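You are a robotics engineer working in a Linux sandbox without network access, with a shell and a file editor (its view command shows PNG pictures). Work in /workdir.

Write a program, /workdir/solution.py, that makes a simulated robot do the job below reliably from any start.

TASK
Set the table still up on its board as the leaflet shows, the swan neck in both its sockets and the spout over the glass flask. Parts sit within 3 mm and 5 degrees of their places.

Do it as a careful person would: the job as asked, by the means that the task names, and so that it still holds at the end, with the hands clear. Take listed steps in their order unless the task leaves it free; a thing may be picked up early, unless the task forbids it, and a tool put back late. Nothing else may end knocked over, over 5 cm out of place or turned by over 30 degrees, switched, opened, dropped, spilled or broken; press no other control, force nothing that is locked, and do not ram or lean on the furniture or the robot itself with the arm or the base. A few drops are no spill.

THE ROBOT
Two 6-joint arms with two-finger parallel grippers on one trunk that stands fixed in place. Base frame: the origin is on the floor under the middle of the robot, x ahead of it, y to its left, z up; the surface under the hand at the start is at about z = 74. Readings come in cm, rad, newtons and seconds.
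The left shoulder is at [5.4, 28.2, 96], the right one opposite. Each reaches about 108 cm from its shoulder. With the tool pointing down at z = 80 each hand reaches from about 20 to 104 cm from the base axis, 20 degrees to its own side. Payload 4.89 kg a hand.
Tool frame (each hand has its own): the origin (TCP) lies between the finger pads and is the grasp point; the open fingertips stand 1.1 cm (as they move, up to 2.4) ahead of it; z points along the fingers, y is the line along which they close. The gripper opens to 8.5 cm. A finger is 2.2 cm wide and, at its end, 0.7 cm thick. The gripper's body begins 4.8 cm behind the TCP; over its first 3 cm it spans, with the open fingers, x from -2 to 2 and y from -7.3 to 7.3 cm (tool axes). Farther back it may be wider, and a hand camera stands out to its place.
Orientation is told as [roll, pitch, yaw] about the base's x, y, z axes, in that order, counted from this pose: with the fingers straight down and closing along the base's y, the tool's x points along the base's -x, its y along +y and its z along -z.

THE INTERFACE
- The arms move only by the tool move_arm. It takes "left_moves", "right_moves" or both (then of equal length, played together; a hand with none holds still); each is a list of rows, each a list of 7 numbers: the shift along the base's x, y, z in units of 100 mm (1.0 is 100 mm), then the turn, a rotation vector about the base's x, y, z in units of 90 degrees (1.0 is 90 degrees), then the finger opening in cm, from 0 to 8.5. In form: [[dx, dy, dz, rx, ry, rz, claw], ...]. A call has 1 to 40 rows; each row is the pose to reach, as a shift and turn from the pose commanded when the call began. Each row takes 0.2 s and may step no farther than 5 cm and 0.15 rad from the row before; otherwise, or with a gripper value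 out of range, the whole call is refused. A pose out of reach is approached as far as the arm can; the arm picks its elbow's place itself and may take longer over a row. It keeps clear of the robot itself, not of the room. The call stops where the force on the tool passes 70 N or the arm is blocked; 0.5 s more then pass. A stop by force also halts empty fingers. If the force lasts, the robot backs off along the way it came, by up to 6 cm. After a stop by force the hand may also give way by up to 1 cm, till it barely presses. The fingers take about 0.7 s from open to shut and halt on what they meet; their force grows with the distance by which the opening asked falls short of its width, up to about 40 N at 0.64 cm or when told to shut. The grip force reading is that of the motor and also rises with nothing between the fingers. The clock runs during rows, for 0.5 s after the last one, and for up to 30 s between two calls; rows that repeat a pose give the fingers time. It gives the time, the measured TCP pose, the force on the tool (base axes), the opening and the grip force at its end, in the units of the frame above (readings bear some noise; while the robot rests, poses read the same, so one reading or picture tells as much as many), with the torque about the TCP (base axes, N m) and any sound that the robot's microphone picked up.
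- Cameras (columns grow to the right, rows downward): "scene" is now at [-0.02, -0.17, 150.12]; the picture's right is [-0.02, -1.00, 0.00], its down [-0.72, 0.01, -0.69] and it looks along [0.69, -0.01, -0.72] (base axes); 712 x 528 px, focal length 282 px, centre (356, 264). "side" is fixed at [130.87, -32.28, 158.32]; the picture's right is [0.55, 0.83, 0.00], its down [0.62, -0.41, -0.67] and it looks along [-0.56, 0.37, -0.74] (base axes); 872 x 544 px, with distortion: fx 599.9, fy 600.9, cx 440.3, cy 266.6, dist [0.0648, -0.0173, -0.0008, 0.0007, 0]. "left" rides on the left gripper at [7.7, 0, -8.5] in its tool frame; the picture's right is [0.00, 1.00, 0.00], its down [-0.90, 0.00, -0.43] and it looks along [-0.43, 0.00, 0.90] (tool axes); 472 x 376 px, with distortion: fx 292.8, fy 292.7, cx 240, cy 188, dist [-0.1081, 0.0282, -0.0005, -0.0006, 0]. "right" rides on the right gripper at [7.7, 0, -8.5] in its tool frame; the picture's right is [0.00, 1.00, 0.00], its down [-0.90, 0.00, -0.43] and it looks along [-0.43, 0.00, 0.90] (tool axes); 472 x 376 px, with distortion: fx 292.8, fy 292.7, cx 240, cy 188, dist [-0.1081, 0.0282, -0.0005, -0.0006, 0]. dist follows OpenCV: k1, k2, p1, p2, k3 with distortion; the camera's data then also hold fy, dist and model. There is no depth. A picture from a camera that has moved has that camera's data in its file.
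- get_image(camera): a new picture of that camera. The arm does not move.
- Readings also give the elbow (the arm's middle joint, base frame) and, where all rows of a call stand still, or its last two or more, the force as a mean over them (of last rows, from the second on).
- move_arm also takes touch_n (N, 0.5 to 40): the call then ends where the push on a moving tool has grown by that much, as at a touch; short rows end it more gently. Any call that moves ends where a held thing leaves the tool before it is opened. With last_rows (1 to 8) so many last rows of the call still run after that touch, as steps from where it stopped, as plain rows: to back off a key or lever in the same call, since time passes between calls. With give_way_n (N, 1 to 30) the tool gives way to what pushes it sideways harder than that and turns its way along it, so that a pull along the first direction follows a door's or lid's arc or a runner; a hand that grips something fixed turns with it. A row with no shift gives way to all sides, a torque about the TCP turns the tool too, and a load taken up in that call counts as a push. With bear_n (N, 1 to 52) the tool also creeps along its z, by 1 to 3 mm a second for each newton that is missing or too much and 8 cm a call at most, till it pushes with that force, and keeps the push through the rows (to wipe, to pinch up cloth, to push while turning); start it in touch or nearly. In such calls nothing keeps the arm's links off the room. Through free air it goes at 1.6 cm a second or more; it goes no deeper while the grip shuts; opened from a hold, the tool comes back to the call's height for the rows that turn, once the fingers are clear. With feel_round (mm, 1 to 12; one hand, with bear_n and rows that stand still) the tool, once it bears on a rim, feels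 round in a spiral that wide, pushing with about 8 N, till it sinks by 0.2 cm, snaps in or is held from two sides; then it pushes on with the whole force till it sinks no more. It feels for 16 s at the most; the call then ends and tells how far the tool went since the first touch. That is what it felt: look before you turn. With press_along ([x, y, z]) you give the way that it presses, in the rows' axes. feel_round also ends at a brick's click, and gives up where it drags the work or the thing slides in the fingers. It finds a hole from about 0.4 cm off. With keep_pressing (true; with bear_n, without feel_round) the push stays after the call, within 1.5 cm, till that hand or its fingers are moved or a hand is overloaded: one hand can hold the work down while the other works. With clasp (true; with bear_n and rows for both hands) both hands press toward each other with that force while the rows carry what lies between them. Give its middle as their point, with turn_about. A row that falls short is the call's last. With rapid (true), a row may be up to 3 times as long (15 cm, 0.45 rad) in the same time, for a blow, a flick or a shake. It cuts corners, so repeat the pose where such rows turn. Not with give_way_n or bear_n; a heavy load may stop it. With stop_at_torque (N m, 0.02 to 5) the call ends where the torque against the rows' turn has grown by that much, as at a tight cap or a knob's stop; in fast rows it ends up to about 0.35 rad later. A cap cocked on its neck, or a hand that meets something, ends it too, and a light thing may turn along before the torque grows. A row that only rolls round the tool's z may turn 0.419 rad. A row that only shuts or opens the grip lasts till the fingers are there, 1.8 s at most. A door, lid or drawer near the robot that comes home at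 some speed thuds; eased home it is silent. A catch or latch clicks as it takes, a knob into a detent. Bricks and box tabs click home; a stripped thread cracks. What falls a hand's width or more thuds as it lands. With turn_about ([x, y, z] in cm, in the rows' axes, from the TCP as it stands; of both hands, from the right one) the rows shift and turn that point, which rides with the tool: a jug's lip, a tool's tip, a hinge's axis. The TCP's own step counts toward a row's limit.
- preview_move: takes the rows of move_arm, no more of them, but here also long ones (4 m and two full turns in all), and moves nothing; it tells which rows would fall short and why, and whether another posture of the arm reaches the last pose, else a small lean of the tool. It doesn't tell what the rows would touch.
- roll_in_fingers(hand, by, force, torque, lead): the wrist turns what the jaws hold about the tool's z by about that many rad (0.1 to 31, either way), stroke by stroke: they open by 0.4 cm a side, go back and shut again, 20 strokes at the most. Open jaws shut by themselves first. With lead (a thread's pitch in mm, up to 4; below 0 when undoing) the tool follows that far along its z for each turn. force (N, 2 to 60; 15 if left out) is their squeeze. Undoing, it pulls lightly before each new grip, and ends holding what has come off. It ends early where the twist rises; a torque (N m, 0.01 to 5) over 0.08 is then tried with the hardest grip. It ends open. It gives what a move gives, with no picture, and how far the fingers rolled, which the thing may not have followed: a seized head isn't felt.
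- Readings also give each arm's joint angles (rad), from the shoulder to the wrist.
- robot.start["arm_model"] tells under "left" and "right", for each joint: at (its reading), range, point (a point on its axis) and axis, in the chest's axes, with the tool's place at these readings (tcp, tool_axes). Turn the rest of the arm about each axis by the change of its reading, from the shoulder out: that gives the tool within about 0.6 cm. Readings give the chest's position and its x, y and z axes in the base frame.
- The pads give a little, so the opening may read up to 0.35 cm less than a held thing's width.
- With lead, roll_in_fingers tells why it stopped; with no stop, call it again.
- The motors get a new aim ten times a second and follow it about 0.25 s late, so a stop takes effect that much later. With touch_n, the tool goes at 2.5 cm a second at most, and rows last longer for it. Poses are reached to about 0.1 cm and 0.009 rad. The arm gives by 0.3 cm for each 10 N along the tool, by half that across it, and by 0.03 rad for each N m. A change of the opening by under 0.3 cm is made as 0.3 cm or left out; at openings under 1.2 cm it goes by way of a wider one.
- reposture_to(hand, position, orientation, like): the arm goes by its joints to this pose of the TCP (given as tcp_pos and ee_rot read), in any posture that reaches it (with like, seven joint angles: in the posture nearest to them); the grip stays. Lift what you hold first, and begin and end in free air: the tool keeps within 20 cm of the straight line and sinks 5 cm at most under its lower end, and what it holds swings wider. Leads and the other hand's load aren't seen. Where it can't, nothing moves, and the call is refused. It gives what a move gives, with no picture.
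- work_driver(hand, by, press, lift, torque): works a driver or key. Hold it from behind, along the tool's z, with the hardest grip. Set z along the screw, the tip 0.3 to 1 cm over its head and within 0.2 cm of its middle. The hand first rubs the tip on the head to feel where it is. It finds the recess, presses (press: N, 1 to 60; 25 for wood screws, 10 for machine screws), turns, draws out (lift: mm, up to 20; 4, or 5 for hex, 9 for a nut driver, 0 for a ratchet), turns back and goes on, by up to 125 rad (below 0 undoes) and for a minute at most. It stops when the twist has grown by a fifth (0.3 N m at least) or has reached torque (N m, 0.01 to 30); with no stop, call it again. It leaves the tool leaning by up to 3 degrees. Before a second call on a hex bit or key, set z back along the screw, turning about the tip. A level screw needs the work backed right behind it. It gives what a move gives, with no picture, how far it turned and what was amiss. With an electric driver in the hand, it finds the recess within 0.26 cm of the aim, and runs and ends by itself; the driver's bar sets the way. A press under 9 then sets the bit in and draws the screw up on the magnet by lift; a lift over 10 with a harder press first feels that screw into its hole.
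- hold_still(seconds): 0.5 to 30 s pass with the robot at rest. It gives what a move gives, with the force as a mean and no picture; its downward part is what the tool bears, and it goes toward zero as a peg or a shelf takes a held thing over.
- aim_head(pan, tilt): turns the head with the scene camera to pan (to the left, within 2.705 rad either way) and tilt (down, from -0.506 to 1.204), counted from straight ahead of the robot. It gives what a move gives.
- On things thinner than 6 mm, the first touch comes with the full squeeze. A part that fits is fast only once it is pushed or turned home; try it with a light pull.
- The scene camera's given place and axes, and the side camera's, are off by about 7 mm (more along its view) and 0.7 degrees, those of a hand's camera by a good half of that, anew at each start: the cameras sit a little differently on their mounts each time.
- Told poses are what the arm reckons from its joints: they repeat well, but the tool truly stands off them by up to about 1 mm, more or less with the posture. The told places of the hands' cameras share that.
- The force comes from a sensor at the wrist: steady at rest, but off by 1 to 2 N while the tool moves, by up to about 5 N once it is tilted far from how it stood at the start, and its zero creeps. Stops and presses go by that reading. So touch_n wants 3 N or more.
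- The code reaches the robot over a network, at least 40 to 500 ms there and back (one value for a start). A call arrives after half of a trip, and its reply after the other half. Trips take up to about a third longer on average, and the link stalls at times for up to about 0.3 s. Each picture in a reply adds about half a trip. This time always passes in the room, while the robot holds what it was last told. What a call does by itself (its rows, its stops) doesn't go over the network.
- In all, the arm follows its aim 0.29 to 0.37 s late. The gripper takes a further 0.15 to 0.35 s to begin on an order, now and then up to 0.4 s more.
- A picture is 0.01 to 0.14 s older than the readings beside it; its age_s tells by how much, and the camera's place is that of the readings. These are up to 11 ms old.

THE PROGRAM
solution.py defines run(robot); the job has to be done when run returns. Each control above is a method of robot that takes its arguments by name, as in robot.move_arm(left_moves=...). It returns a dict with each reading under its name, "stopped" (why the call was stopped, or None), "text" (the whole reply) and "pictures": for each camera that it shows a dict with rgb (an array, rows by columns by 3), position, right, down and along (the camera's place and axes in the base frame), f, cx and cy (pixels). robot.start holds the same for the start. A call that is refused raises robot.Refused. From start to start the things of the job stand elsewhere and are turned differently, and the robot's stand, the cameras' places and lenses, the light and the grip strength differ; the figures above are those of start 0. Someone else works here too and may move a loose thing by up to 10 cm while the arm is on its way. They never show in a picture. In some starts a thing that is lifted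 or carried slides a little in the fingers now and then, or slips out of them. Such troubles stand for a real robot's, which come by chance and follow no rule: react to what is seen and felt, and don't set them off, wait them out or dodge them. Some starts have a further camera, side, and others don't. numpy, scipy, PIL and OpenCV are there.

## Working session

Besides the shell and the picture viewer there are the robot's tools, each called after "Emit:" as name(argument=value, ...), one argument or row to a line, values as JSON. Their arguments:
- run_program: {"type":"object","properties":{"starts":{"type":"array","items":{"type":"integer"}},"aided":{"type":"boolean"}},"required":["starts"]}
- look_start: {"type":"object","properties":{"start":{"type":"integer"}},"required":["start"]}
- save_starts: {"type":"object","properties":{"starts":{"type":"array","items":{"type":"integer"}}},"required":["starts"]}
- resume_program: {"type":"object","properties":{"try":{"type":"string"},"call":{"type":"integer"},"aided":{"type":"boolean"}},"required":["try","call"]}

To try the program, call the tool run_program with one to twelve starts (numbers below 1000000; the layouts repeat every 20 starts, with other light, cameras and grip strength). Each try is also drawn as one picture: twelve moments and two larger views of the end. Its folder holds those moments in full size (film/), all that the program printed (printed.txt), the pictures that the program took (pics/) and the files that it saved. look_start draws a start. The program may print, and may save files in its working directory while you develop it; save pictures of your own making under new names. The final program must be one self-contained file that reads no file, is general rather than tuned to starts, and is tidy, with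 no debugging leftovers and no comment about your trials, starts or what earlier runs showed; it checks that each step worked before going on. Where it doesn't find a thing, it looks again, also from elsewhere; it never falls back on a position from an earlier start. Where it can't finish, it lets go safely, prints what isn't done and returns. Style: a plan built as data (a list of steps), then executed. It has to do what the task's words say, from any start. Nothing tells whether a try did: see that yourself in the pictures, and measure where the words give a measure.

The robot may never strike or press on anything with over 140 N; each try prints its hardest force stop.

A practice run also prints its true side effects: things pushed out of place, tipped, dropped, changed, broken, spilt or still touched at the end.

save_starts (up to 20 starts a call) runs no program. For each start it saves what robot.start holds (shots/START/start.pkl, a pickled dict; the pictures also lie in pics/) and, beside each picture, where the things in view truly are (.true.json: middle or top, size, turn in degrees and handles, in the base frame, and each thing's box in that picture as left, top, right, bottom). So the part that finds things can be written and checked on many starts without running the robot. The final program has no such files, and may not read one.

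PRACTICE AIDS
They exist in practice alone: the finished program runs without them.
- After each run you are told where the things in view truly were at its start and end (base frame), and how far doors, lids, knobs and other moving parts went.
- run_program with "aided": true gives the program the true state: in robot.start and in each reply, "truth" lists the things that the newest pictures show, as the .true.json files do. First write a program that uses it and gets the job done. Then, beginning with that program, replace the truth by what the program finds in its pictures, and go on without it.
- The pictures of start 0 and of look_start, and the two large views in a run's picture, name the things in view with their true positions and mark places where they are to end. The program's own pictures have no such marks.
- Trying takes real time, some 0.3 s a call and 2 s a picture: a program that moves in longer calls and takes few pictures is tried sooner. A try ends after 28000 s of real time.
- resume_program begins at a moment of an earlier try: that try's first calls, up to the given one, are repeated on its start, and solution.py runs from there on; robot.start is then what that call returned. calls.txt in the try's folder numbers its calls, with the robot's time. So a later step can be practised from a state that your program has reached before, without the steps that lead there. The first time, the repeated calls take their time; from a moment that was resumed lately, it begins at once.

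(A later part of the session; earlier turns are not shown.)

View /workdir/dev/a.png

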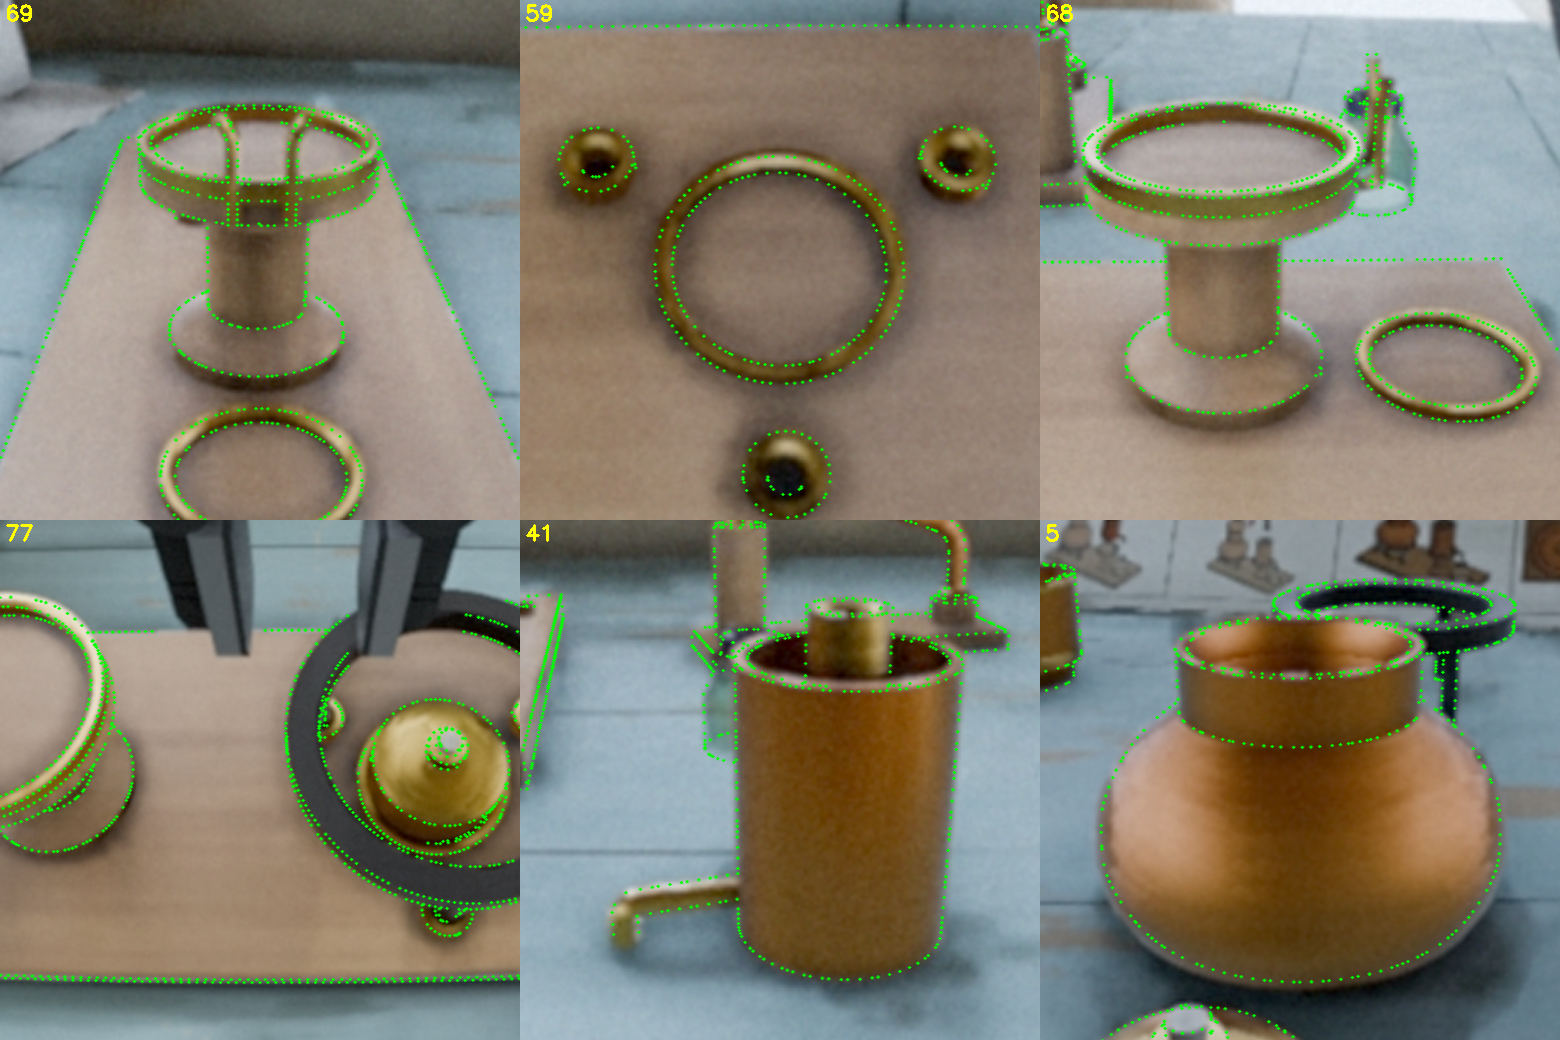

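```bash
cd /workdir; ls; ls src dev runs; wc -l src/* dev/*.py; cat src/a_geom.py
```

```text
dev
pics
runs
shots
solution.py
src
start0
dev:
a.png
b.png
b0.png
b1.png
b2.png
ba.py
base.py
cal0.pkl
m0.png
m1.png
m2.png
m3.png
m4.png
meas.pkl
meas.py
meas2.py
meas3.pkl
meas3.py
models0.py
mont.py
show.py
side.py
t.png
tab.py

runs:
002_start1
003_start0
004_start0
005_start1

src:
a_geom.py
b_shape.py
d_view.py
   67 src/a_geom.py
  155 src/b_shape.py
  104 src/d_view.py
   66 dev/ba.py
   37 dev/base.py
   80 dev/meas.py
    7 dev/meas2.py
   84 dev/meas3.py
   40 dev/models0.py
    9 dev/mont.py
   11 dev/show.py
   18 dev/side.py
   11 dev/tab.py
  689 total
import itertools
from collections import namedtuple

import cv2
import numpy as np
from scipy import ndimage
from scipy.interpolate import PchipInterpolator
from scipy.spatial import cKDTree
from scipy.spatial.transform import Rotation

# Lengths are in cm, angles in rad. A pose is a 4 x 4 matrix.

TABLE_Z = 74.0
UP = np.array([0.0, 0.0, 1.0])
HANDS = ("left", "right")


def pose(place=(0, 0, 0), turn=(0, 0, 0)):
    frame = np.eye(4)
    frame[:3, :3] = Rotation.from_rotvec(turn).as_matrix()
    frame[:3, 3] = place
    return frame


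def spun(angle):
    return pose(turn=UP * angle)


def raised(frame, height):
    return pose(UP * height) @ frame


def inverse(frame):
    back = np.eye(4)
    back[:3, :3] = frame[:3, :3].T
    back[:3, 3] = -frame[:3, :3].T @ frame[:3, 3]
    return back


def carry(frame, points):
    return np.asarray(points, float) @ frame[:3, :3].T + frame[:3, 3]


def unit(vectors):
    return vectors / np.maximum(np.linalg.norm(vectors, axis=-1, keepdims=True), 1e-9)


def turn_between(first, second):
    return Rotation.from_matrix(second[:3, :3] @ first[:3, :3].T).as_rotvec()


def yaw_of(frame):
    return np.arctan2(frame[1, 0], frame[0, 0])


def lean_of(frame):
    return np.arccos(np.clip(frame[2, 2], -1, 1))


def wrapped(angle, period=2 * np.pi):
    return (angle + period / 2) % period - period / 2


def gap_xy(first, second):
    return np.linalg.norm(first[:2, 3] - second[:2, 3])
```

```bash
cd /workdir; cat src/b_shape.py; cat src/d_view.py
```

```text
# ---------------------------------------------------------------- shapes

GRAIN = 0.16
SECTION_CELL = 0.02
COPPER, BRASS, IRON, WOOD, GLASS, BAND, PAPER = range(7)


def count(length, least=2):
    return max(least, int(length / GRAIN + 1.63))


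def spline(knots, least):
    """Evenly spaced points on a smooth curve through the knots, and its directions there."""
    knots = np.array(knots, float)
    way = np.r_[0, np.cumsum(np.linalg.norm(np.diff(knots, axis=0), axis=1))]
    curve, marks = PchipInterpolator(way, knots), np.linspace(0, way[-1], count(way[-1], least))
    return curve(marks), unit(curve(marks, 1))


def bent(corners, radius):
    """A path through the corners with its bends rounded."""
    corners = np.array(corners, float)
    path = [corners[0]]
    for before, corner, after in zip(corners, corners[1:], corners[2:]):
        start, end = corner + unit(before - corner) * radius, corner + unit(after - corner) * radius
        path.append((path[-1] + start) / 2)
        path += [(1 - t) ** 2 * start + 2 * t * (1 - t) * corner + t * t * end for t in np.linspace(0, 1, 7)]
    return path + [(path[-1] + corners[-1]) / 2, corners[-1]]


def thinned(points, cell):
    """Indices of one point in each cell of a grid."""
    cells = np.floor(points / cell).astype(np.int64)
    return np.unique(cells @ 4099 ** np.arange(points.shape[1]), return_index=True)[1]


def ray_spans(points, eye, low, high):
    """Where the rays from points to eye enter and leave a box."""
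    ways = unit(eye - points) + 1e-12
    a, b = (low - points) / ways, (high - points) / ways
    near = np.maximum(np.minimum(a, b).max(1), 0)
    far = np.minimum(np.maximum(a, b).min(1), np.linalg.norm(eye - points, axis=1))
    return near, far


class Shape:
    """A rigid thing: points on its skin, its sharp edges, and solids that block the view."""

    def __init__(self):
        self.patches, self.creases, self.solids = [], [], []

    def patch(self, points, normals, stuff):
        self.patches.append((points, np.broadcast_to(normals, points.shape), stuff))

    def lathe(self, stuff, *runs, at=(0, 0, 0)):
        """Turns a profile about z. Its runs of (r, z) go anticlockwise and meet at sharp edges."""
        curves = [spline(run, 3 * len(run) - 4) for run in runs]
        profile = np.concatenate([line for line, _ in curves])
        (reach, top), bottom = profile.max(0), profile[:, 1].min()
        angles = np.linspace(0, 2 * np.pi, count(2 * np.pi * reach, 33))
        out = np.stack([np.cos(angles), np.sin(angles), 0 * angles], -1)
        corners = {}
        for run, (line, ahead) in zip(runs, curves):
            normal = ahead[:, ::-1] * [1, -1]
            self.patch(at + line[:, None, :1] * out + line[:, None, 1:] * UP,
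                       normal[:, None, :1] * out + normal[:, None, 1:] * UP, stuff)
            for end in (0, -1):
                corners.setdefault(tuple(run[end]), []).append(normal[end])
        for (r, z), normals in corners.items():
            if r > 0 and len(normals) > 1 and normals[0] @ normals[1] < 0.9:
                away = unit(normals[0] + normals[1])
                self.creases.append((at + r * out + z * UP, np.cross(UP, out), away[0] * out + away[1] * UP))
        cells = np.round((profile - [0, bottom]) / SECTION_CELL).astype(np.int32)
        section = cv2.fillPoly(np.zeros(cells.max(0)[::-1] + 2, np.uint8), [cells], 1)

        def inside(spots):
            local = spots - at
            radii = np.minimum(np.hypot(local[..., 0], local[..., 1]) / SECTION_CELL + 0.5, section.shape[1] - 1)
            return section[((local[..., 2] - bottom) / SECTION_CELL).astype(int), radii.astype(int)] > 0

        if stuff != GLASS:
            self.solids.append((np.add(at, (-reach, -reach, bottom)), np.add(at, (reach, reach, top)), inside))
        return self

    def faceted(self, stuff, *corners, at=(0, 0, 0)):
        return self.lathe(stuff, *zip(corners, corners[1:]), at=at)

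    def hoop(self, stuff, radius, thickness, at):
        angles = np.linspace(-np.pi / 2, 1.5 * np.pi - 0.01, 13)
        return self.lathe(stuff, np.c_[radius + thickness * np.cos(angles), thickness * np.sin(angles)], at=at)

    def tube(self, stuff, radius, path, side=(0, 1, 0)):
        """A round bar along a flat path; side is the normal of the path's plane."""
        line, ahead = spline(path, 2 * len(path))
        angles = np.linspace(0, 2 * np.pi, 25)[:, None]
        normals = np.cos(angles) * np.cross(ahead, side)[:, None] + np.sin(angles) * side
        self.patch(line[:, None] + radius * normals, normals, stuff)
        tree = cKDTree(line)
        self.solids.append((line.min(0) - radius, line.max(0) + radius,
                            lambda spots: tree.query(spots, distance_upper_bound=radius)[0] < radius))
        return self

    def block(self, stuff, low, high):
        ends, axes = np.array([low, high], float), np.eye(3)
        marks = [np.linspace(a, b, count((b - a) * 0.6))[:, None] for a, b in zip(low, high)]
        for (i, j, k), a in itertools.product(((0, 1, 2), (1, 2, 0), (2, 0, 1)), (0, 1)):
            face = (marks[j] * axes[j])[:, None] + marks[k] * axes[k] + ends[a, i] * axes[i]
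            self.patch(face, (2 * a - 1) * axes[i], stuff)
            for b in (0, 1):
                line = marks[k] * axes[k] + ends[a, i] * axes[i] + ends[b, j] * axes[j]
                away = unit((2 * a - 1) * axes[i] + (2 * b - 1) * axes[j])
                self.creases.append((line, 0 * line + axes[k], 0 * line + away))
        self.solids.append((ends[0], ends[1], None))
        return self

    def done(self):
        pairs, first = [], 0
        for points, _, _ in self.patches:
            index = first + np.arange(points[..., 0].size).reshape(points.shape[:2])
            first += index.size
            pairs += [np.c_[index[1:].ravel(), index[:-1].ravel()], np.c_[index[:, 1:].ravel(), index[:, :-1].ravel()]]
        self.pairs = np.concatenate(pairs)
        self.points = np.concatenate([points.reshape(-1, 3) for points, _, _ in self.patches])
        self.normals = np.concatenate([normals.reshape(-1, 3) for _, normals, _ in self.patches])
        self.stuff = np.concatenate([np.full(points[..., 0].size, stuff) for points, _, stuff in self.patches])
        self.sharp = [np.concatenate(column) for column in zip(*self.creases)]
        self.low, self.high = self.points.min(0), self.points.max(0)
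        self.middle = (self.low + self.high) / 2
        self.sparse = thinned(np.c_[self.points, self.normals * 0.3], 0.45)
        return self

    def edges(self, eye):
        """Points on the outline and the sharp edges as seen from eye, their directions and outward sides."""
        facing = np.einsum("ij,ij->i", self.normals, eye - self.points)
        a, b = self.pairs[(facing[self.pairs[:, 0]] > 0) != (facing[self.pairs[:, 1]] > 0)].T
        share = (facing[a] / (facing[a] - facing[b]))[:, None]
        points = self.points[a] + share * (self.points[b] - self.points[a])
        normals = unit(self.normals[a] + share * (self.normals[b] - self.normals[a]))
        smooth = points, unit(np.cross(normals, eye - points)), normals
        return [np.concatenate(pair) for pair in zip(smooth, self.sharp)]

    def hides(self, points, eye):
        hidden = np.zeros(len(points), bool)
        for low, high, inside in self.solids:
            near, far = ray_spans(points, eye, low, high)
            passing = np.flatnonzero((far > near) & ~hidden)
            if inside is None:
                hidden[passing] = True
            elif len(passing):
                way = np.minimum(near[passing, None] + np.arange(0, (far - near)[passing].max(), 0.1), far[passing, None])
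                spots = points[passing, None] + way[..., None] * unit(eye - points[passing])[:, None]
                hidden[passing] = inside(spots).any(1)
        return hidden


# ---------------------------------------------------------------- pictures

class View:
    """One picture with its camera. mount is the camera's true pose in its told frame."""

    def __init__(self, picture, mount=np.eye(4), tool=None, opening=8.5):
        axes = np.stack([picture["right"], picture["down"], picture["along"]], 1)
        self.told = pose(picture["position"], Rotation.from_matrix(axes).as_rotvec())
        self.mount, self.tool, self.opening = mount, tool, opening
        self.focal = np.array([picture["f"], picture.get("fy", picture["f"])])
        self.centre = np.array([picture["cx"], picture["cy"]]) + PIXEL_SHIFT
        self.lens = np.array(picture.get("dist", np.zeros(5)), float)
        self.rgb = np.asarray(picture["rgb"])[..., :3]
        self.size = np.array(self.rgb.shape[1::-1])
        r, g, b = np.moveaxis(np.log(cv2.GaussianBlur(self.rgb.astype(np.float32), (0, 0), 0.6) + 25), 2, 0)
        self.tones = np.dstack([(r + 2 * g + b) / 4, (r - b) * 0.9, (g - (r + b) / 2) * 1.2])

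    @property
    def frame(self):
        return self.told @ self.mount

    def project(self, points, frame=None):
        local = carry(inverse(self.frame if frame is None else frame), points)
        flat = np.clip(local[..., :2] / np.maximum(local[..., 2:], 0.1), -3, 3)
        x, y = flat[..., 0], flat[..., 1]
        k1, k2, p1, p2, k3 = self.lens
        rr = np.minimum(x * x + y * y, 2.0)
        gain = 1 + rr * (k1 + rr * (k2 + rr * k3))
        bent = np.stack([x * gain + 2 * p1 * x * y + p2 * (rr + 2 * x * x),
                         y * gain + 2 * p2 * x * y + p1 * (rr + 2 * y * y)], -1)
        return bent * self.focal + self.centre

    def within(self, pixels, margin=0):
        return ((pixels >= margin) & (pixels <= self.size - 1 - margin)).all(-1)

    def behind_fingers(self, points):
        hidden = np.zeros(len(points), bool)
        if self.tool is not None:
            back = inverse(self.tool)
            local, eye = carry(back, points), carry(back, self.frame[:3, 3])
            for low, high in finger_boxes(self.opening):
                near, far = ray_spans(local, eye, low - 0.15, high + 0.15)
                hidden |= far > near
        return hidden

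    def edge_points(self, shape, frame, others=(), spacing=3.0):
        """The visible edge points of a shape (its own frame) and their normals in the picture."""
        eye = self.frame[:3, 3]
        points, along, away = shape.edges(carry(inverse(frame), eye))
        pixels = self.project(carry(frame, points))
        keep = np.flatnonzero(self.within(pixels, 4))
        keep = keep[thinned(np.c_[pixels[keep], carry(inverse(self.frame) @ frame, points[keep])[:, 2] * 6], spacing)]
        outside = carry(frame, points[keep] + 0.06 * away[keep])
        seen = ~self.behind_fingers(outside)
        for other, place in [(shape, frame), *others]:
            back = inverse(place)
            seen[seen] = ~other.hides(carry(back, outside[seen]), carry(back, eye))
        keep = keep[seen]
        tangent = unit(self.project(carry(frame, points[keep] + 0.01 * along[keep])) - pixels[keep])
        return points[keep], tangent[:, ::-1] * [1, -1]

    def contrast(self, pixels, normals, reach):
        """Edge strength along each normal, in half pixels from -reach to reach."""
        steps = np.arange(-reach - 0.5, reach + 0.75, 0.5)
        lines = pixels[:, None] + steps[:, None] * normals[:, None]
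        sideways = normals[:, None, ::-1] * [1, -1]
        tones = sum(sample(self.tones, lines + side * sideways) for side in (-1.3, 0, 1.3)) / 3
        return np.linalg.norm(tones[:, 2:] - tones[:, :-2], axis=-1)

    def nearest_edges(self, pixels, normals, reach):
        """How far along each normal the best edge lies, and how much to trust it."""
        span = int(np.ceil(reach * 1.5)) + 1
        strength = self.contrast(pixels, normals, span)
        before, here, after = strength[:, :-2], strength[:, 1:-1], strength[:, 2:]
        steps = np.arange(-span + 0.5, span, 0.5)
        merit = np.sqrt(here) * ((here > before) & (here >= after)) * np.exp(-0.5 * (steps / reach) ** 2)
        best = np.arange(len(pixels)), merit.argmax(1)
        bend = np.minimum(before[best] - 2 * here[best] + after[best], -1e-6)
        offsets = steps[best[1]] + np.clip(0.25 * (before[best] - after[best]) / bend, -0.5, 0.5)
        return offsets, np.clip((here[best] - 0.015) / 0.07, 0, 1) * (merit[best] > 0)


def sample(image, pixels):
    pixels = pixels.astype(np.float32)
    return cv2.remap(image, pixels[..., 0], pixels[..., 1], cv2.INTER_LINEAR, borderMode=cv2.BORDER_REPLICATE)


PIXEL_SHIFT = 0.0


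def finger_tip(opening):
    """How far the fingertips stand ahead of the TCP."""
    return np.sqrt(5.7 ** 2 - (opening / 2 - 0.6) ** 2) - 3.28


def finger_boxes(opening):
    tip, half = finger_tip(opening), opening / 2
    boxes = [((-1.1, half, tip - 3.8), (1.1, half + 0.8, tip)),
             ((-1.1, half + 0.8, tip - 3.8), (1.1, half + 1.5, tip - 1.5)),
             ((-2.0, min(half, 2.0), -7.8), (2.0, half + 3.0, tip - 3.8))]
    boxes += [((low[0], -high[1], low[2]), (high[0], -low[1], high[2])) for low, high in boxes]
    return np.array(boxes)
```

```bash
cd /workdir; cat dev/models0.py; cat dev/meas3.py; cat dev/base.py; cat dev/show.py
```

```text
def m_burner(d): return (Shape().lathe(BRASS,[(0,0),(d['r'],0)],[(d['r'],0),(d['r'],d['h'])],[(d['r'],d['h']),(1.5,d['m']),(d['nr'],d['n0'])],[(d['nr'],d['n0']),(d['nr'],d['n1'])],[(d['nr'],d['n1']),(d['w'],d['n1'])],[(d['w'],d['n1']),(d['w'],3.4)],[(d['w'],3.4),(0,3.4)]))
def m_sieve(d): return Shape().lathe(BRASS,[(0,0),(d['r']-.1,0),(d['r'],d['h']/2),(d['r']-.1,d['h']),(d['s'],d['h'])],[(d['s'],d['h']),(d['s'],1.8)],[(d['s'],1.8),(d['k'],d['k0'])],[(d['k'],d['k0']),(d['k'],d['k1'])],[(d['k'],d['k1']),(0,3.5)])
def m_trivet(d):
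    s=Shape().faceted(IRON,(d['i'],d['b']),(d['o'],d['b']),(d['o'],4.4),(d['i'],4.4),(d['i'],d['b']))
    for k in range(3):
        a=np.pi/2+k*2*np.pi/3
        s.faceted(IRON,(0,0),(d['l'],0),(d['l'],d['b']),at=(d['R']*np.cos(a),d['R']*np.sin(a),0))
    return s
def m_boiler(d): return Shape().lathe(COPPER,[(0,0),(3.3,0)],[(3.3,0),(d['b0'],.5),(d['b1'],1.1),(d['b2'],2.),(d['b3'],2.9),(d['b4'],3.7),(d['b5'],4.5),(d['o'],d['n'])],[(d['o'],d['n']),(d['o'],7)],[(d['o'],7),(d['i'],7)],[(d['i'],7),(d['i'],d['l'])],[(d['i'],d['l']),(d['li'],d['l']),(d['li']+.1,d['l']-.4),(4.5,2.5),(3,.3),(0,.3)])
def m_column(d): return Shape().faceted(COPPER,(d['si'],0),(d['s'],0),(d['s'],d['h']),(d['o'],d['h']),(d['o'],5),(d['i'],5),(d['i'],d['l']),(d['si'],d['l']),(d['si'],0))
def m_dome(d): return Shape().lathe(COPPER,[(0,0),(d['s'],0)],[(d['s'],0),(d['s'],1)],[(d['s'],1),(d['b0'],1.2),(d['b1'],1.8),(d['b2'],2.4),(d['b3'],3.),(d['b4'],3.6),(d['o'],d['n']),(0,d['n'])]).faceted(BRASS,(d['o']+.05,d['n']),(d['o'],d['n']),(d['o'],5.8),(d['c'],5.8),(d['i'],5.5),(d['i'],4.2))
def m_flask(d): return Shape().lathe(GLASS,[(0,0),(d['r'],0)],[(d['r'],0),(d['r'],d['h'])],[(d['r'],d['h']),(d['n'],d['b0'])]).lathe(BAND,[(d['b']-.03,d['b0']),(d['b'],d['b0'])],[(d['b'],d['b0']),(d['b'],d['b1'])],[(d['b'],d['b1']),(d['b']-.03,d['b1'])],[(d['b']-.03,d['b1']),(d['b']-.03,d['b0']+.01)])
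def m_cooler(d): return (Shape().faceted(COPPER,(0,0),(d['r'],0),(d['r'],d['h']),(d['i'],d['h']),(d['i'],.3),(0,.3)).faceted(BRASS,(d['o'],6.5),(d['o'],d['top']),(d['c'],d['top']),(d['si'],d['top']-.3),(d['si'],6.5))
    .tube(BRASS,d['t'],bent([(2.8,0,d['z0']),(d['x'],0,d['z1']),(d['x'],0,d['z2'])],.3)))
def m_neck(d):
    s=Shape().tube(COPPER,d['t'],bent([(-d['x'],0,d['c0']+.3),(-d['x'],0,d['z0']),(d['x'],0,d['z1']),(d['x'],0,d['c1']+.3)],d['br']))
    for x,z in((-d['x'],d['c0']),(d['x'],d['c1'])): s.faceted(BRASS,(0,z-1.2),(.45,z-1.2),(.45,z),(d['cr'],z),(d['cr'],z+d['ch']),(d['t'],z+d['ct']),(0,z+d['ct']),at=(x,0,0))
    return s
def m_rest(d):
    s=Shape().block(WOOD,(-d['L'],-d['W'],0),(d['L'],d['W'],d['h']))
    for x,z in((-6.5,d['z0']),(6.5,d['z1'])): s.faceted(WOOD,(0,d['h']),(d['r'],d['h']),(d['r'],z),(0,z),at=(x,0,0))
    return s
def m_board(d):
    s=Shape().block(WOOD,(-d['L'],-d['W'],0),(d['L'],d['W'],d['h']))
    s.hoop(BRASS,d['r1'],d['t1'],(d['x1'],0,d['z1'])).hoop(BRASS,d['r3'],d['t1'],(d['x3'],0,d['z1']))
    for k in range(3):
        a=np.pi/2+k*2*np.pi/3
        s.lathe(BRASS,[(d['si'],d['h']),(d['so'],d['h'])],[(d['so'],d['h']),(d['so'],d['sz'])],[(d['so'],d['sz']),(d['si']+.2,d['sz']),(d['si'],d['sz']-.2),(d['si'],d['h']+.01)],at=(d['x1']+d['R']*np.cos(a),d['R']*np.sin(a),0))
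    s.faceted(WOOD,(0,d['h']),(d['f'],d['h']),(d['f'],d['fz']),(d['st'],d['sz0']),(d['st'],6.3),(d['p'],d['p0']),(d['p'],d['p1']),(0,d['p1']),at=(d['x2'],0,0))
    s.faceted(BRASS,(d['p'],d['p1']),(d['p'],d['p2']),(d['pi'],d['p2']),(d['pi'],d['p1']),(d['pi']-.03,d['p1']),at=(d['x2'],0,0))
    for y in(-1,1): s.tube(BRASS,d['ft'],bent([(d['fx'],y*d['fy'],7.3),(d['fx'],y*d['fy'],d['f1']),(d['fx'],y*d['fy2'],10.1)],.2),(1,0,0))
    return s
DIM=dict(burner=dict(r=2.2,h=1.9,m=2.5,nr=.6,n0=2.6,n1=3.05,w=.38),sieve=dict(r=2.5,h=.2,s=.22,k=.66,k0=2.2,k1=3.3),
 trivet=dict(i=4.,o=5.,b=3.5,l=.26,R=4.5),boiler=dict(b0=4.15,b1=4.8,b2=5.1,b3=5.0,b4=4.65,b5=4.1,o=2.9,n=5.48,i=2.65,l=5.4,li=2.18),
 column=dict(si=2.2,s=2.42,h=1.,o=2.87,i=2.57,l=1.38),dome=dict(s=2.45,b0=2.95,b1=3.4,b2=3.48,b3=3.15,b4=2.62,o=1.08,n=4.3,c=.8,i=.58),
 flask=dict(r=1.98,h=2.35,n=1.19,b=1.2,b0=4.1,b1=4.75),cooler=dict(r=2.85,h=7.7,i=2.55,o=1.07,c=.78,si=.58,t=.33,z0=1.5,z1=1.3,z2=.4,x=5.95,top=8.95),
 neck=dict(t=.49,x=6.5,c0=5.9,c1=1.2,z0=9.25,z1=5.15,br=1.5,cr=.9,ch=.2,ct=.47),rest=dict(L=8.7,W=2.8,h=1.1,z0=7.25,z1=2.55,r=1.36),
 board=dict(L=14.5,W=6.5,h=1.75,r1=2.42,t1=.17,x1=-8.,z1=1.95,r3=2.22,x3=11.,so=.79,sz=2.4,si=.37,R=4.5,f=2.58,fz=2.3,st=1.41,sz0=3.1,p=3.28,p0=7.2,p1=7.8,p2=8.3,pi=2.95,x2=5.,ft=.12,fx=8.7,fy=.68,fy2=.97,f1=9.45))
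BUILD={k:globals()['m_'+k] for k in DIM}
FULL=dict(burner='spirit burner',sieve='brass sieve',trivet='iron trivet',boiler='copper boiler',column='copper column',dome='onion dome',flask='glass flask',cooler='copper cooler',neck='swan neck pipe',rest='pipe rest',board='still board')
# joint fit of dimensions over data sets, every thing in view, truth as prior
import pickle,sys,time,os
exec(open('src/a_geom.py').read()+open('src/b_shape.py').read()+open('src/d_view.py').read()+open('dev/models0.py').read())
sys.path.insert(0,'dev'); from show import sheet
PIXEL_SHIFT=float(os.environ.get('PS',0))
def truepose(k,t):
    y=np.radians(t['yaw']); c=np.array([*t['centre'][:2],t['foot_top_z'][0]])
    if k=='cooler': c[:2]-=1.72*np.array([np.cos(y),np.sin(y)])
    return np.array([*c,y])
SETS=[('runs/004_start0',{'left':[-.165,.236,.18,.0049,-.0019,.0062],'right':[.5,.26,-.75,-.002,.002,.002]}),('runs/005_start1',{})]+[(a,{}) for a in os.environ.get('MORE','').split()]
V=[];X={};CAL={};DZ={}
for si,(d,cal) in enumerate(SETS):
    for h in HANDS: CAL[si,h]=np.array(cal.get(h,np.zeros(6)),float); DZ[si,h]=np.zeros(3)
    for s in pickle.load(open(d+'/shots.pkl','rb')):
        if s['tag'].split()[-1] in('lifted','high','hover','seen','seated','gripped'): continue
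        tool=np.eye(4); tool[:3,3],tool[:3,:3]=s['tcp']; v=View(s,tool=tool,opening=s.get('w',8.5)); v.h=si,s['cam']; v.tag=s['tag']; v.told0=v.told.copy(); v.keys=[]; v.e=np.zeros(3)
        for t in s['truth']:
            for k,n in FULL.items():
                if t['name']==n and t['tilt']==0: x=truepose(k,t); key=(k,si,*x.round(2)); X[key]=x; v.keys.append(key)
        V.append(v)
X0={k:v.copy() for k,v in X.items()}
P=lambda x: pose(x[:3],UP*x[3])
def setcal():
    for v in V: v.told=pose(DZ[v.h]+v.e)@v.told0; v.mount=pose(CAL[v.h][:3],CAL[v.h][3:])
def overlay(i,k,half,size=260,c=None):
    v=V[i]; z=size/half; key=[q for q in v.keys if q[0]==k][0]
    c=v.project(carry(P(X[key]),SH[k].middle if c is None else c))
    M=np.array([[-z,0,size+z*c[0]],[0,-z,size+z*c[1]]])
    im=cv2.warpAffine((255*(v.rgb[...,::-1]/255.)**.7).astype(np.uint8),M,(2*size,2*size),flags=cv2.INTER_CUBIC)
    for k in v.keys:
        p,n=v.edge_points(SH[k[0]],P(X[k]),[(SH[o[0]],P(X[o])) for o in v.keys if o!=k]); uv=v.project(carry(P(X[k]),p))
        for a in uv@M[:,:2].T+M[:,2]: cv2.circle(im,(int(a[0]*8),int(a[1]*8)),8,(0,255,0),-1,cv2.LINE_AA,3)
    cv2.putText(im,str(i),(5,20),0,.7,(0,255,255),2); return im
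def allpts(s): return np.concatenate([p[0].reshape(-1,3) for p in s.patches]+[c[0] for c in s.creases])
def solve(reach,dims=True,far=36,loose=.05):
    global SH
    setcal(); SH={k:BUILD[k](DIM[k]).done() for k in DIM}
    names=[('cal',h,j) for h in CAL for j in range(6)]+[('dz',h,j) for h in CAL for j in range(3)]+[('x',k,j) for k in X for j in range(4)]+[('e',i,j) for i in range(len(V)) for j in range(3)]
    if dims: names+=[('d',k,a) for k in DIM for a in DIM[k]]
    ix={n:i for i,n in enumerate(names)}; H=np.zeros((len(names),)*2); g=np.zeros(len(names)); stat={}; TR={}; DA={k:{} for k in DIM}
    for k in DIM:
        A=allpts(SH[k]); TR[k]=cKDTree(A)
        for a in DIM[k] if dims else ():
            B=allpts(BUILD[k]({**DIM[k],a:DIM[k][a]+1e-6}))
            if B.shape==A.shape: DA[k][a]=(B-A)/1e-6
    for i,v in enumerate(V):
        for key in v.keys:
            k=key[0]; s=SH[k]; F=P(X[key])
            if np.linalg.norm(carry(F,s.middle)-v.frame[:3,3])>(far if dims else 60): continue
            p,n=v.edge_points(s,F,[(SH[q[0]],P(X[q])) for q in v.keys if q!=key])
            if len(p)<20: continue
            W=carry(F,p); uv=v.project(W); off,w=v.nearest_edges(uv,n,reach); w=w/(1+(off/(.5*reach))**2)**2
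            stat.setdefault(k,[]).append(np.median(np.abs(off)))
            G=np.stack([((v.project(W+1e-4*e)-uv)*n).sum(1)/1e-4 for e in np.eye(3)],1); J={}
            for j in range(6):
                c=CAL[v.h].copy(); c[j]+=1e-5; J['cal',v.h,j]=((v.project(W,v.told@pose(c[:3],c[3:]))-uv)*n).sum(1)/1e-5
            for j in range(3): J['x',key,j]=G[:,j]; J['dz',v.h,j]=-G[:,j]; J['e',i,j]=-G[:,j]
            if k in('trivet','cooler','neck','rest','board'): J['x',key,3]=(np.cross(UP,W-F[:3,3])*G).sum(1)
            near=TR[k].query(p)[1]
            for a in DA[k]: J['d',k,a]=((DA[k][a][near]@F[:3,:3].T)*G).sum(1)
            q=[ix[a] for a in J]; J=np.stack(list(J.values()),1); w=w*.2; H[np.ix_(q,q)]+=J.T@(J*w[:,None]); g[q]+=J.T@(w*off)
    for (t,k,j),i in ix.items():
        if t=='cal': s=[.4,.01][j>2]; e=-CAL[k][j]
        if t=='dz': s=.1; e=-DZ[k][j]
        if t=='e': s=.03; e=-V[k].e[j]
        if t=='x': s=[.03,.03,.01,.006][j]; e=X0[k][j]-X[k][j]
        if t=='d': s=loose; e=0
        H[i,i]+=1/s**2; g[i]+=e/s**2
    d=np.linalg.solve(H,g)
    for (t,k,j),i in ix.items():
        if t=='e': V[k].e[j]+=d[i]
        else: {'cal':CAL,'dz':DZ,'x':X,'d':DIM}[t][k][j]+=d[i]
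    print(reach,{k:float(round(np.mean(s),2)) for k,s in stat.items()},flush=True)
def report():
    global SH
    setcal(); SH={k:BUILD[k](DIM[k]).done() for k in DIM}
    for h in CAL: print(h,CAL[h].round(4),DZ[h].round(3),np.std([v.e for v in V if v.h==h],0).round(3))
    for k in DIM: print(k,' '.join(f'{a}={b:.2f}' for a,b in DIM[k].items()))
    pickle.dump((DIM,X,CAL,DZ),open('dev/meas3.pkl','wb'))
if __name__=='__main__':
    for r in (9,7,6,5,4,3,3,2): solve(r,False)
    for r in (2,2,2,2,1.5,1.5,1.5,1.5): solve(r)
    report()
    sheet([overlay(69,'board',90,c=(8,0,6)),overlay(59,'board',80,c=(-8,0,2)),overlay(68,'board',90,c=(7,0,5)),overlay(77,'board',120,c=(-2,0,2)),overlay(41,'cooler',80),overlay(5,'boiler',80)],3,'dev/a.png')
import numpy as np, pickle, time
from scipy.spatial.transform import Rotation as Rot
R0=np.diag([-1.,1,-1])
def rz(a): return Rot.from_euler('z',a).as_matrix()
def ry(a): return Rot.from_euler('y',a).as_matrix()
def rx(a): return Rot.from_euler('x',a).as_matrix()
CAM=np.array([7.7,0,-8.5])
class Bot:
    def __init__(s,robot):
        s.r=robot; s.last=robot.start; s.grip={'left':8.5,'right':8.5}; s.shots=[]
    def pose(s,h):
        return np.array(s.last[h+'_tcp_pos']),Rot.from_euler('xyz',s.last[h+'_ee_rot']).as_matrix()@R0
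    def go(s,h,p=None,R=None,g=None,step=4.,turn=.13,**kw):
        p0,Ra=s.pose(h)
        p=p0 if p is None else np.array(p,float); R=Ra if R is None else R
        if g is not None: s.grip[h]=g
        d=p-p0; w=Rot.from_matrix(R@Ra.T).as_rotvec()
        n=int(max(1,np.ceil(np.linalg.norm(d)/step),np.ceil(np.linalg.norm(w)/turn)))
        rows=[[*(d*k/n/10),*(w*k/n/(np.pi/2)),s.grip[h]] for k in range(1,n+1)]
        rows=[[float(v) for v in r] for r in rows]
        t=time.time()
        s.last=s.r.move_arm(**{h+'_moves':rows},**kw)
        p1,R1=s.pose(h)
        print('go',h,np.round(p,2),'err',np.round(p1-p,2),round(np.linalg.norm(Rot.from_matrix(R@R1.T).as_rotvec()),3),s.last['stopped'],list(s.last.get('pictures',{})),'F',s.last[h+'_wrist_force'],'w',s.last[h+'_grip_width'],s.last[h+'_grip_force'],'t',s.last['time'],round(time.time()-t,1))
        return s.last
    def shot(s,h,tag):
        r=s.r.get_image(camera=h)
        p=dict(r['pictures'][h]); p['tag']=tag; p['cam']=h; p['truth']=r.get('truth'); p['tcp']=s.pose(h) if h in s.grip else None
        s.shots.append(p); s.lastimg=r
        return p
    def save(s): pickle.dump(s.shots,open('shots.pkl','wb'))
    def view(s,h,target,az,el,dist,tag):
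        # camera looks along azimuth az, el below the horizon
        R=rz(np.radians(az))@ry(-np.radians(64.43-el))@R0
        along=R@np.array([-.4316,0,.902])
        s.go(h,np.array(target)-along*dist-R@CAM,R)
        return s.shot(h,tag)
import pickle,cv2,numpy as np,sys
def sheet(ims,cols,fn):
    h=max(i.shape[0] for i in ims); w=max(i.shape[1] for i in ims)
    rows=(len(ims)+cols-1)//cols
    out=np.zeros((rows*h,cols*w,3),np.uint8)
    for k,i in enumerate(ims): out[k//cols*h:k//cols*h+i.shape[0],k%cols*w:k%cols*w+i.shape[1]]=i
    cv2.imwrite(fn,out)
def crop(s,half=90,z=2.5,c=(240,188),gam=.7):
    im=s['rgb'][int(c[1])-half:int(c[1])+half,int(c[0])-half:int(c[0])+half,::-1][::-1,::-1]
    im=(255*(im/255.)**gam).astype(np.uint8)
    return cv2.resize(im,None,fx=z,fy=z,interpolation=cv2.INTER_CUBIC)
```

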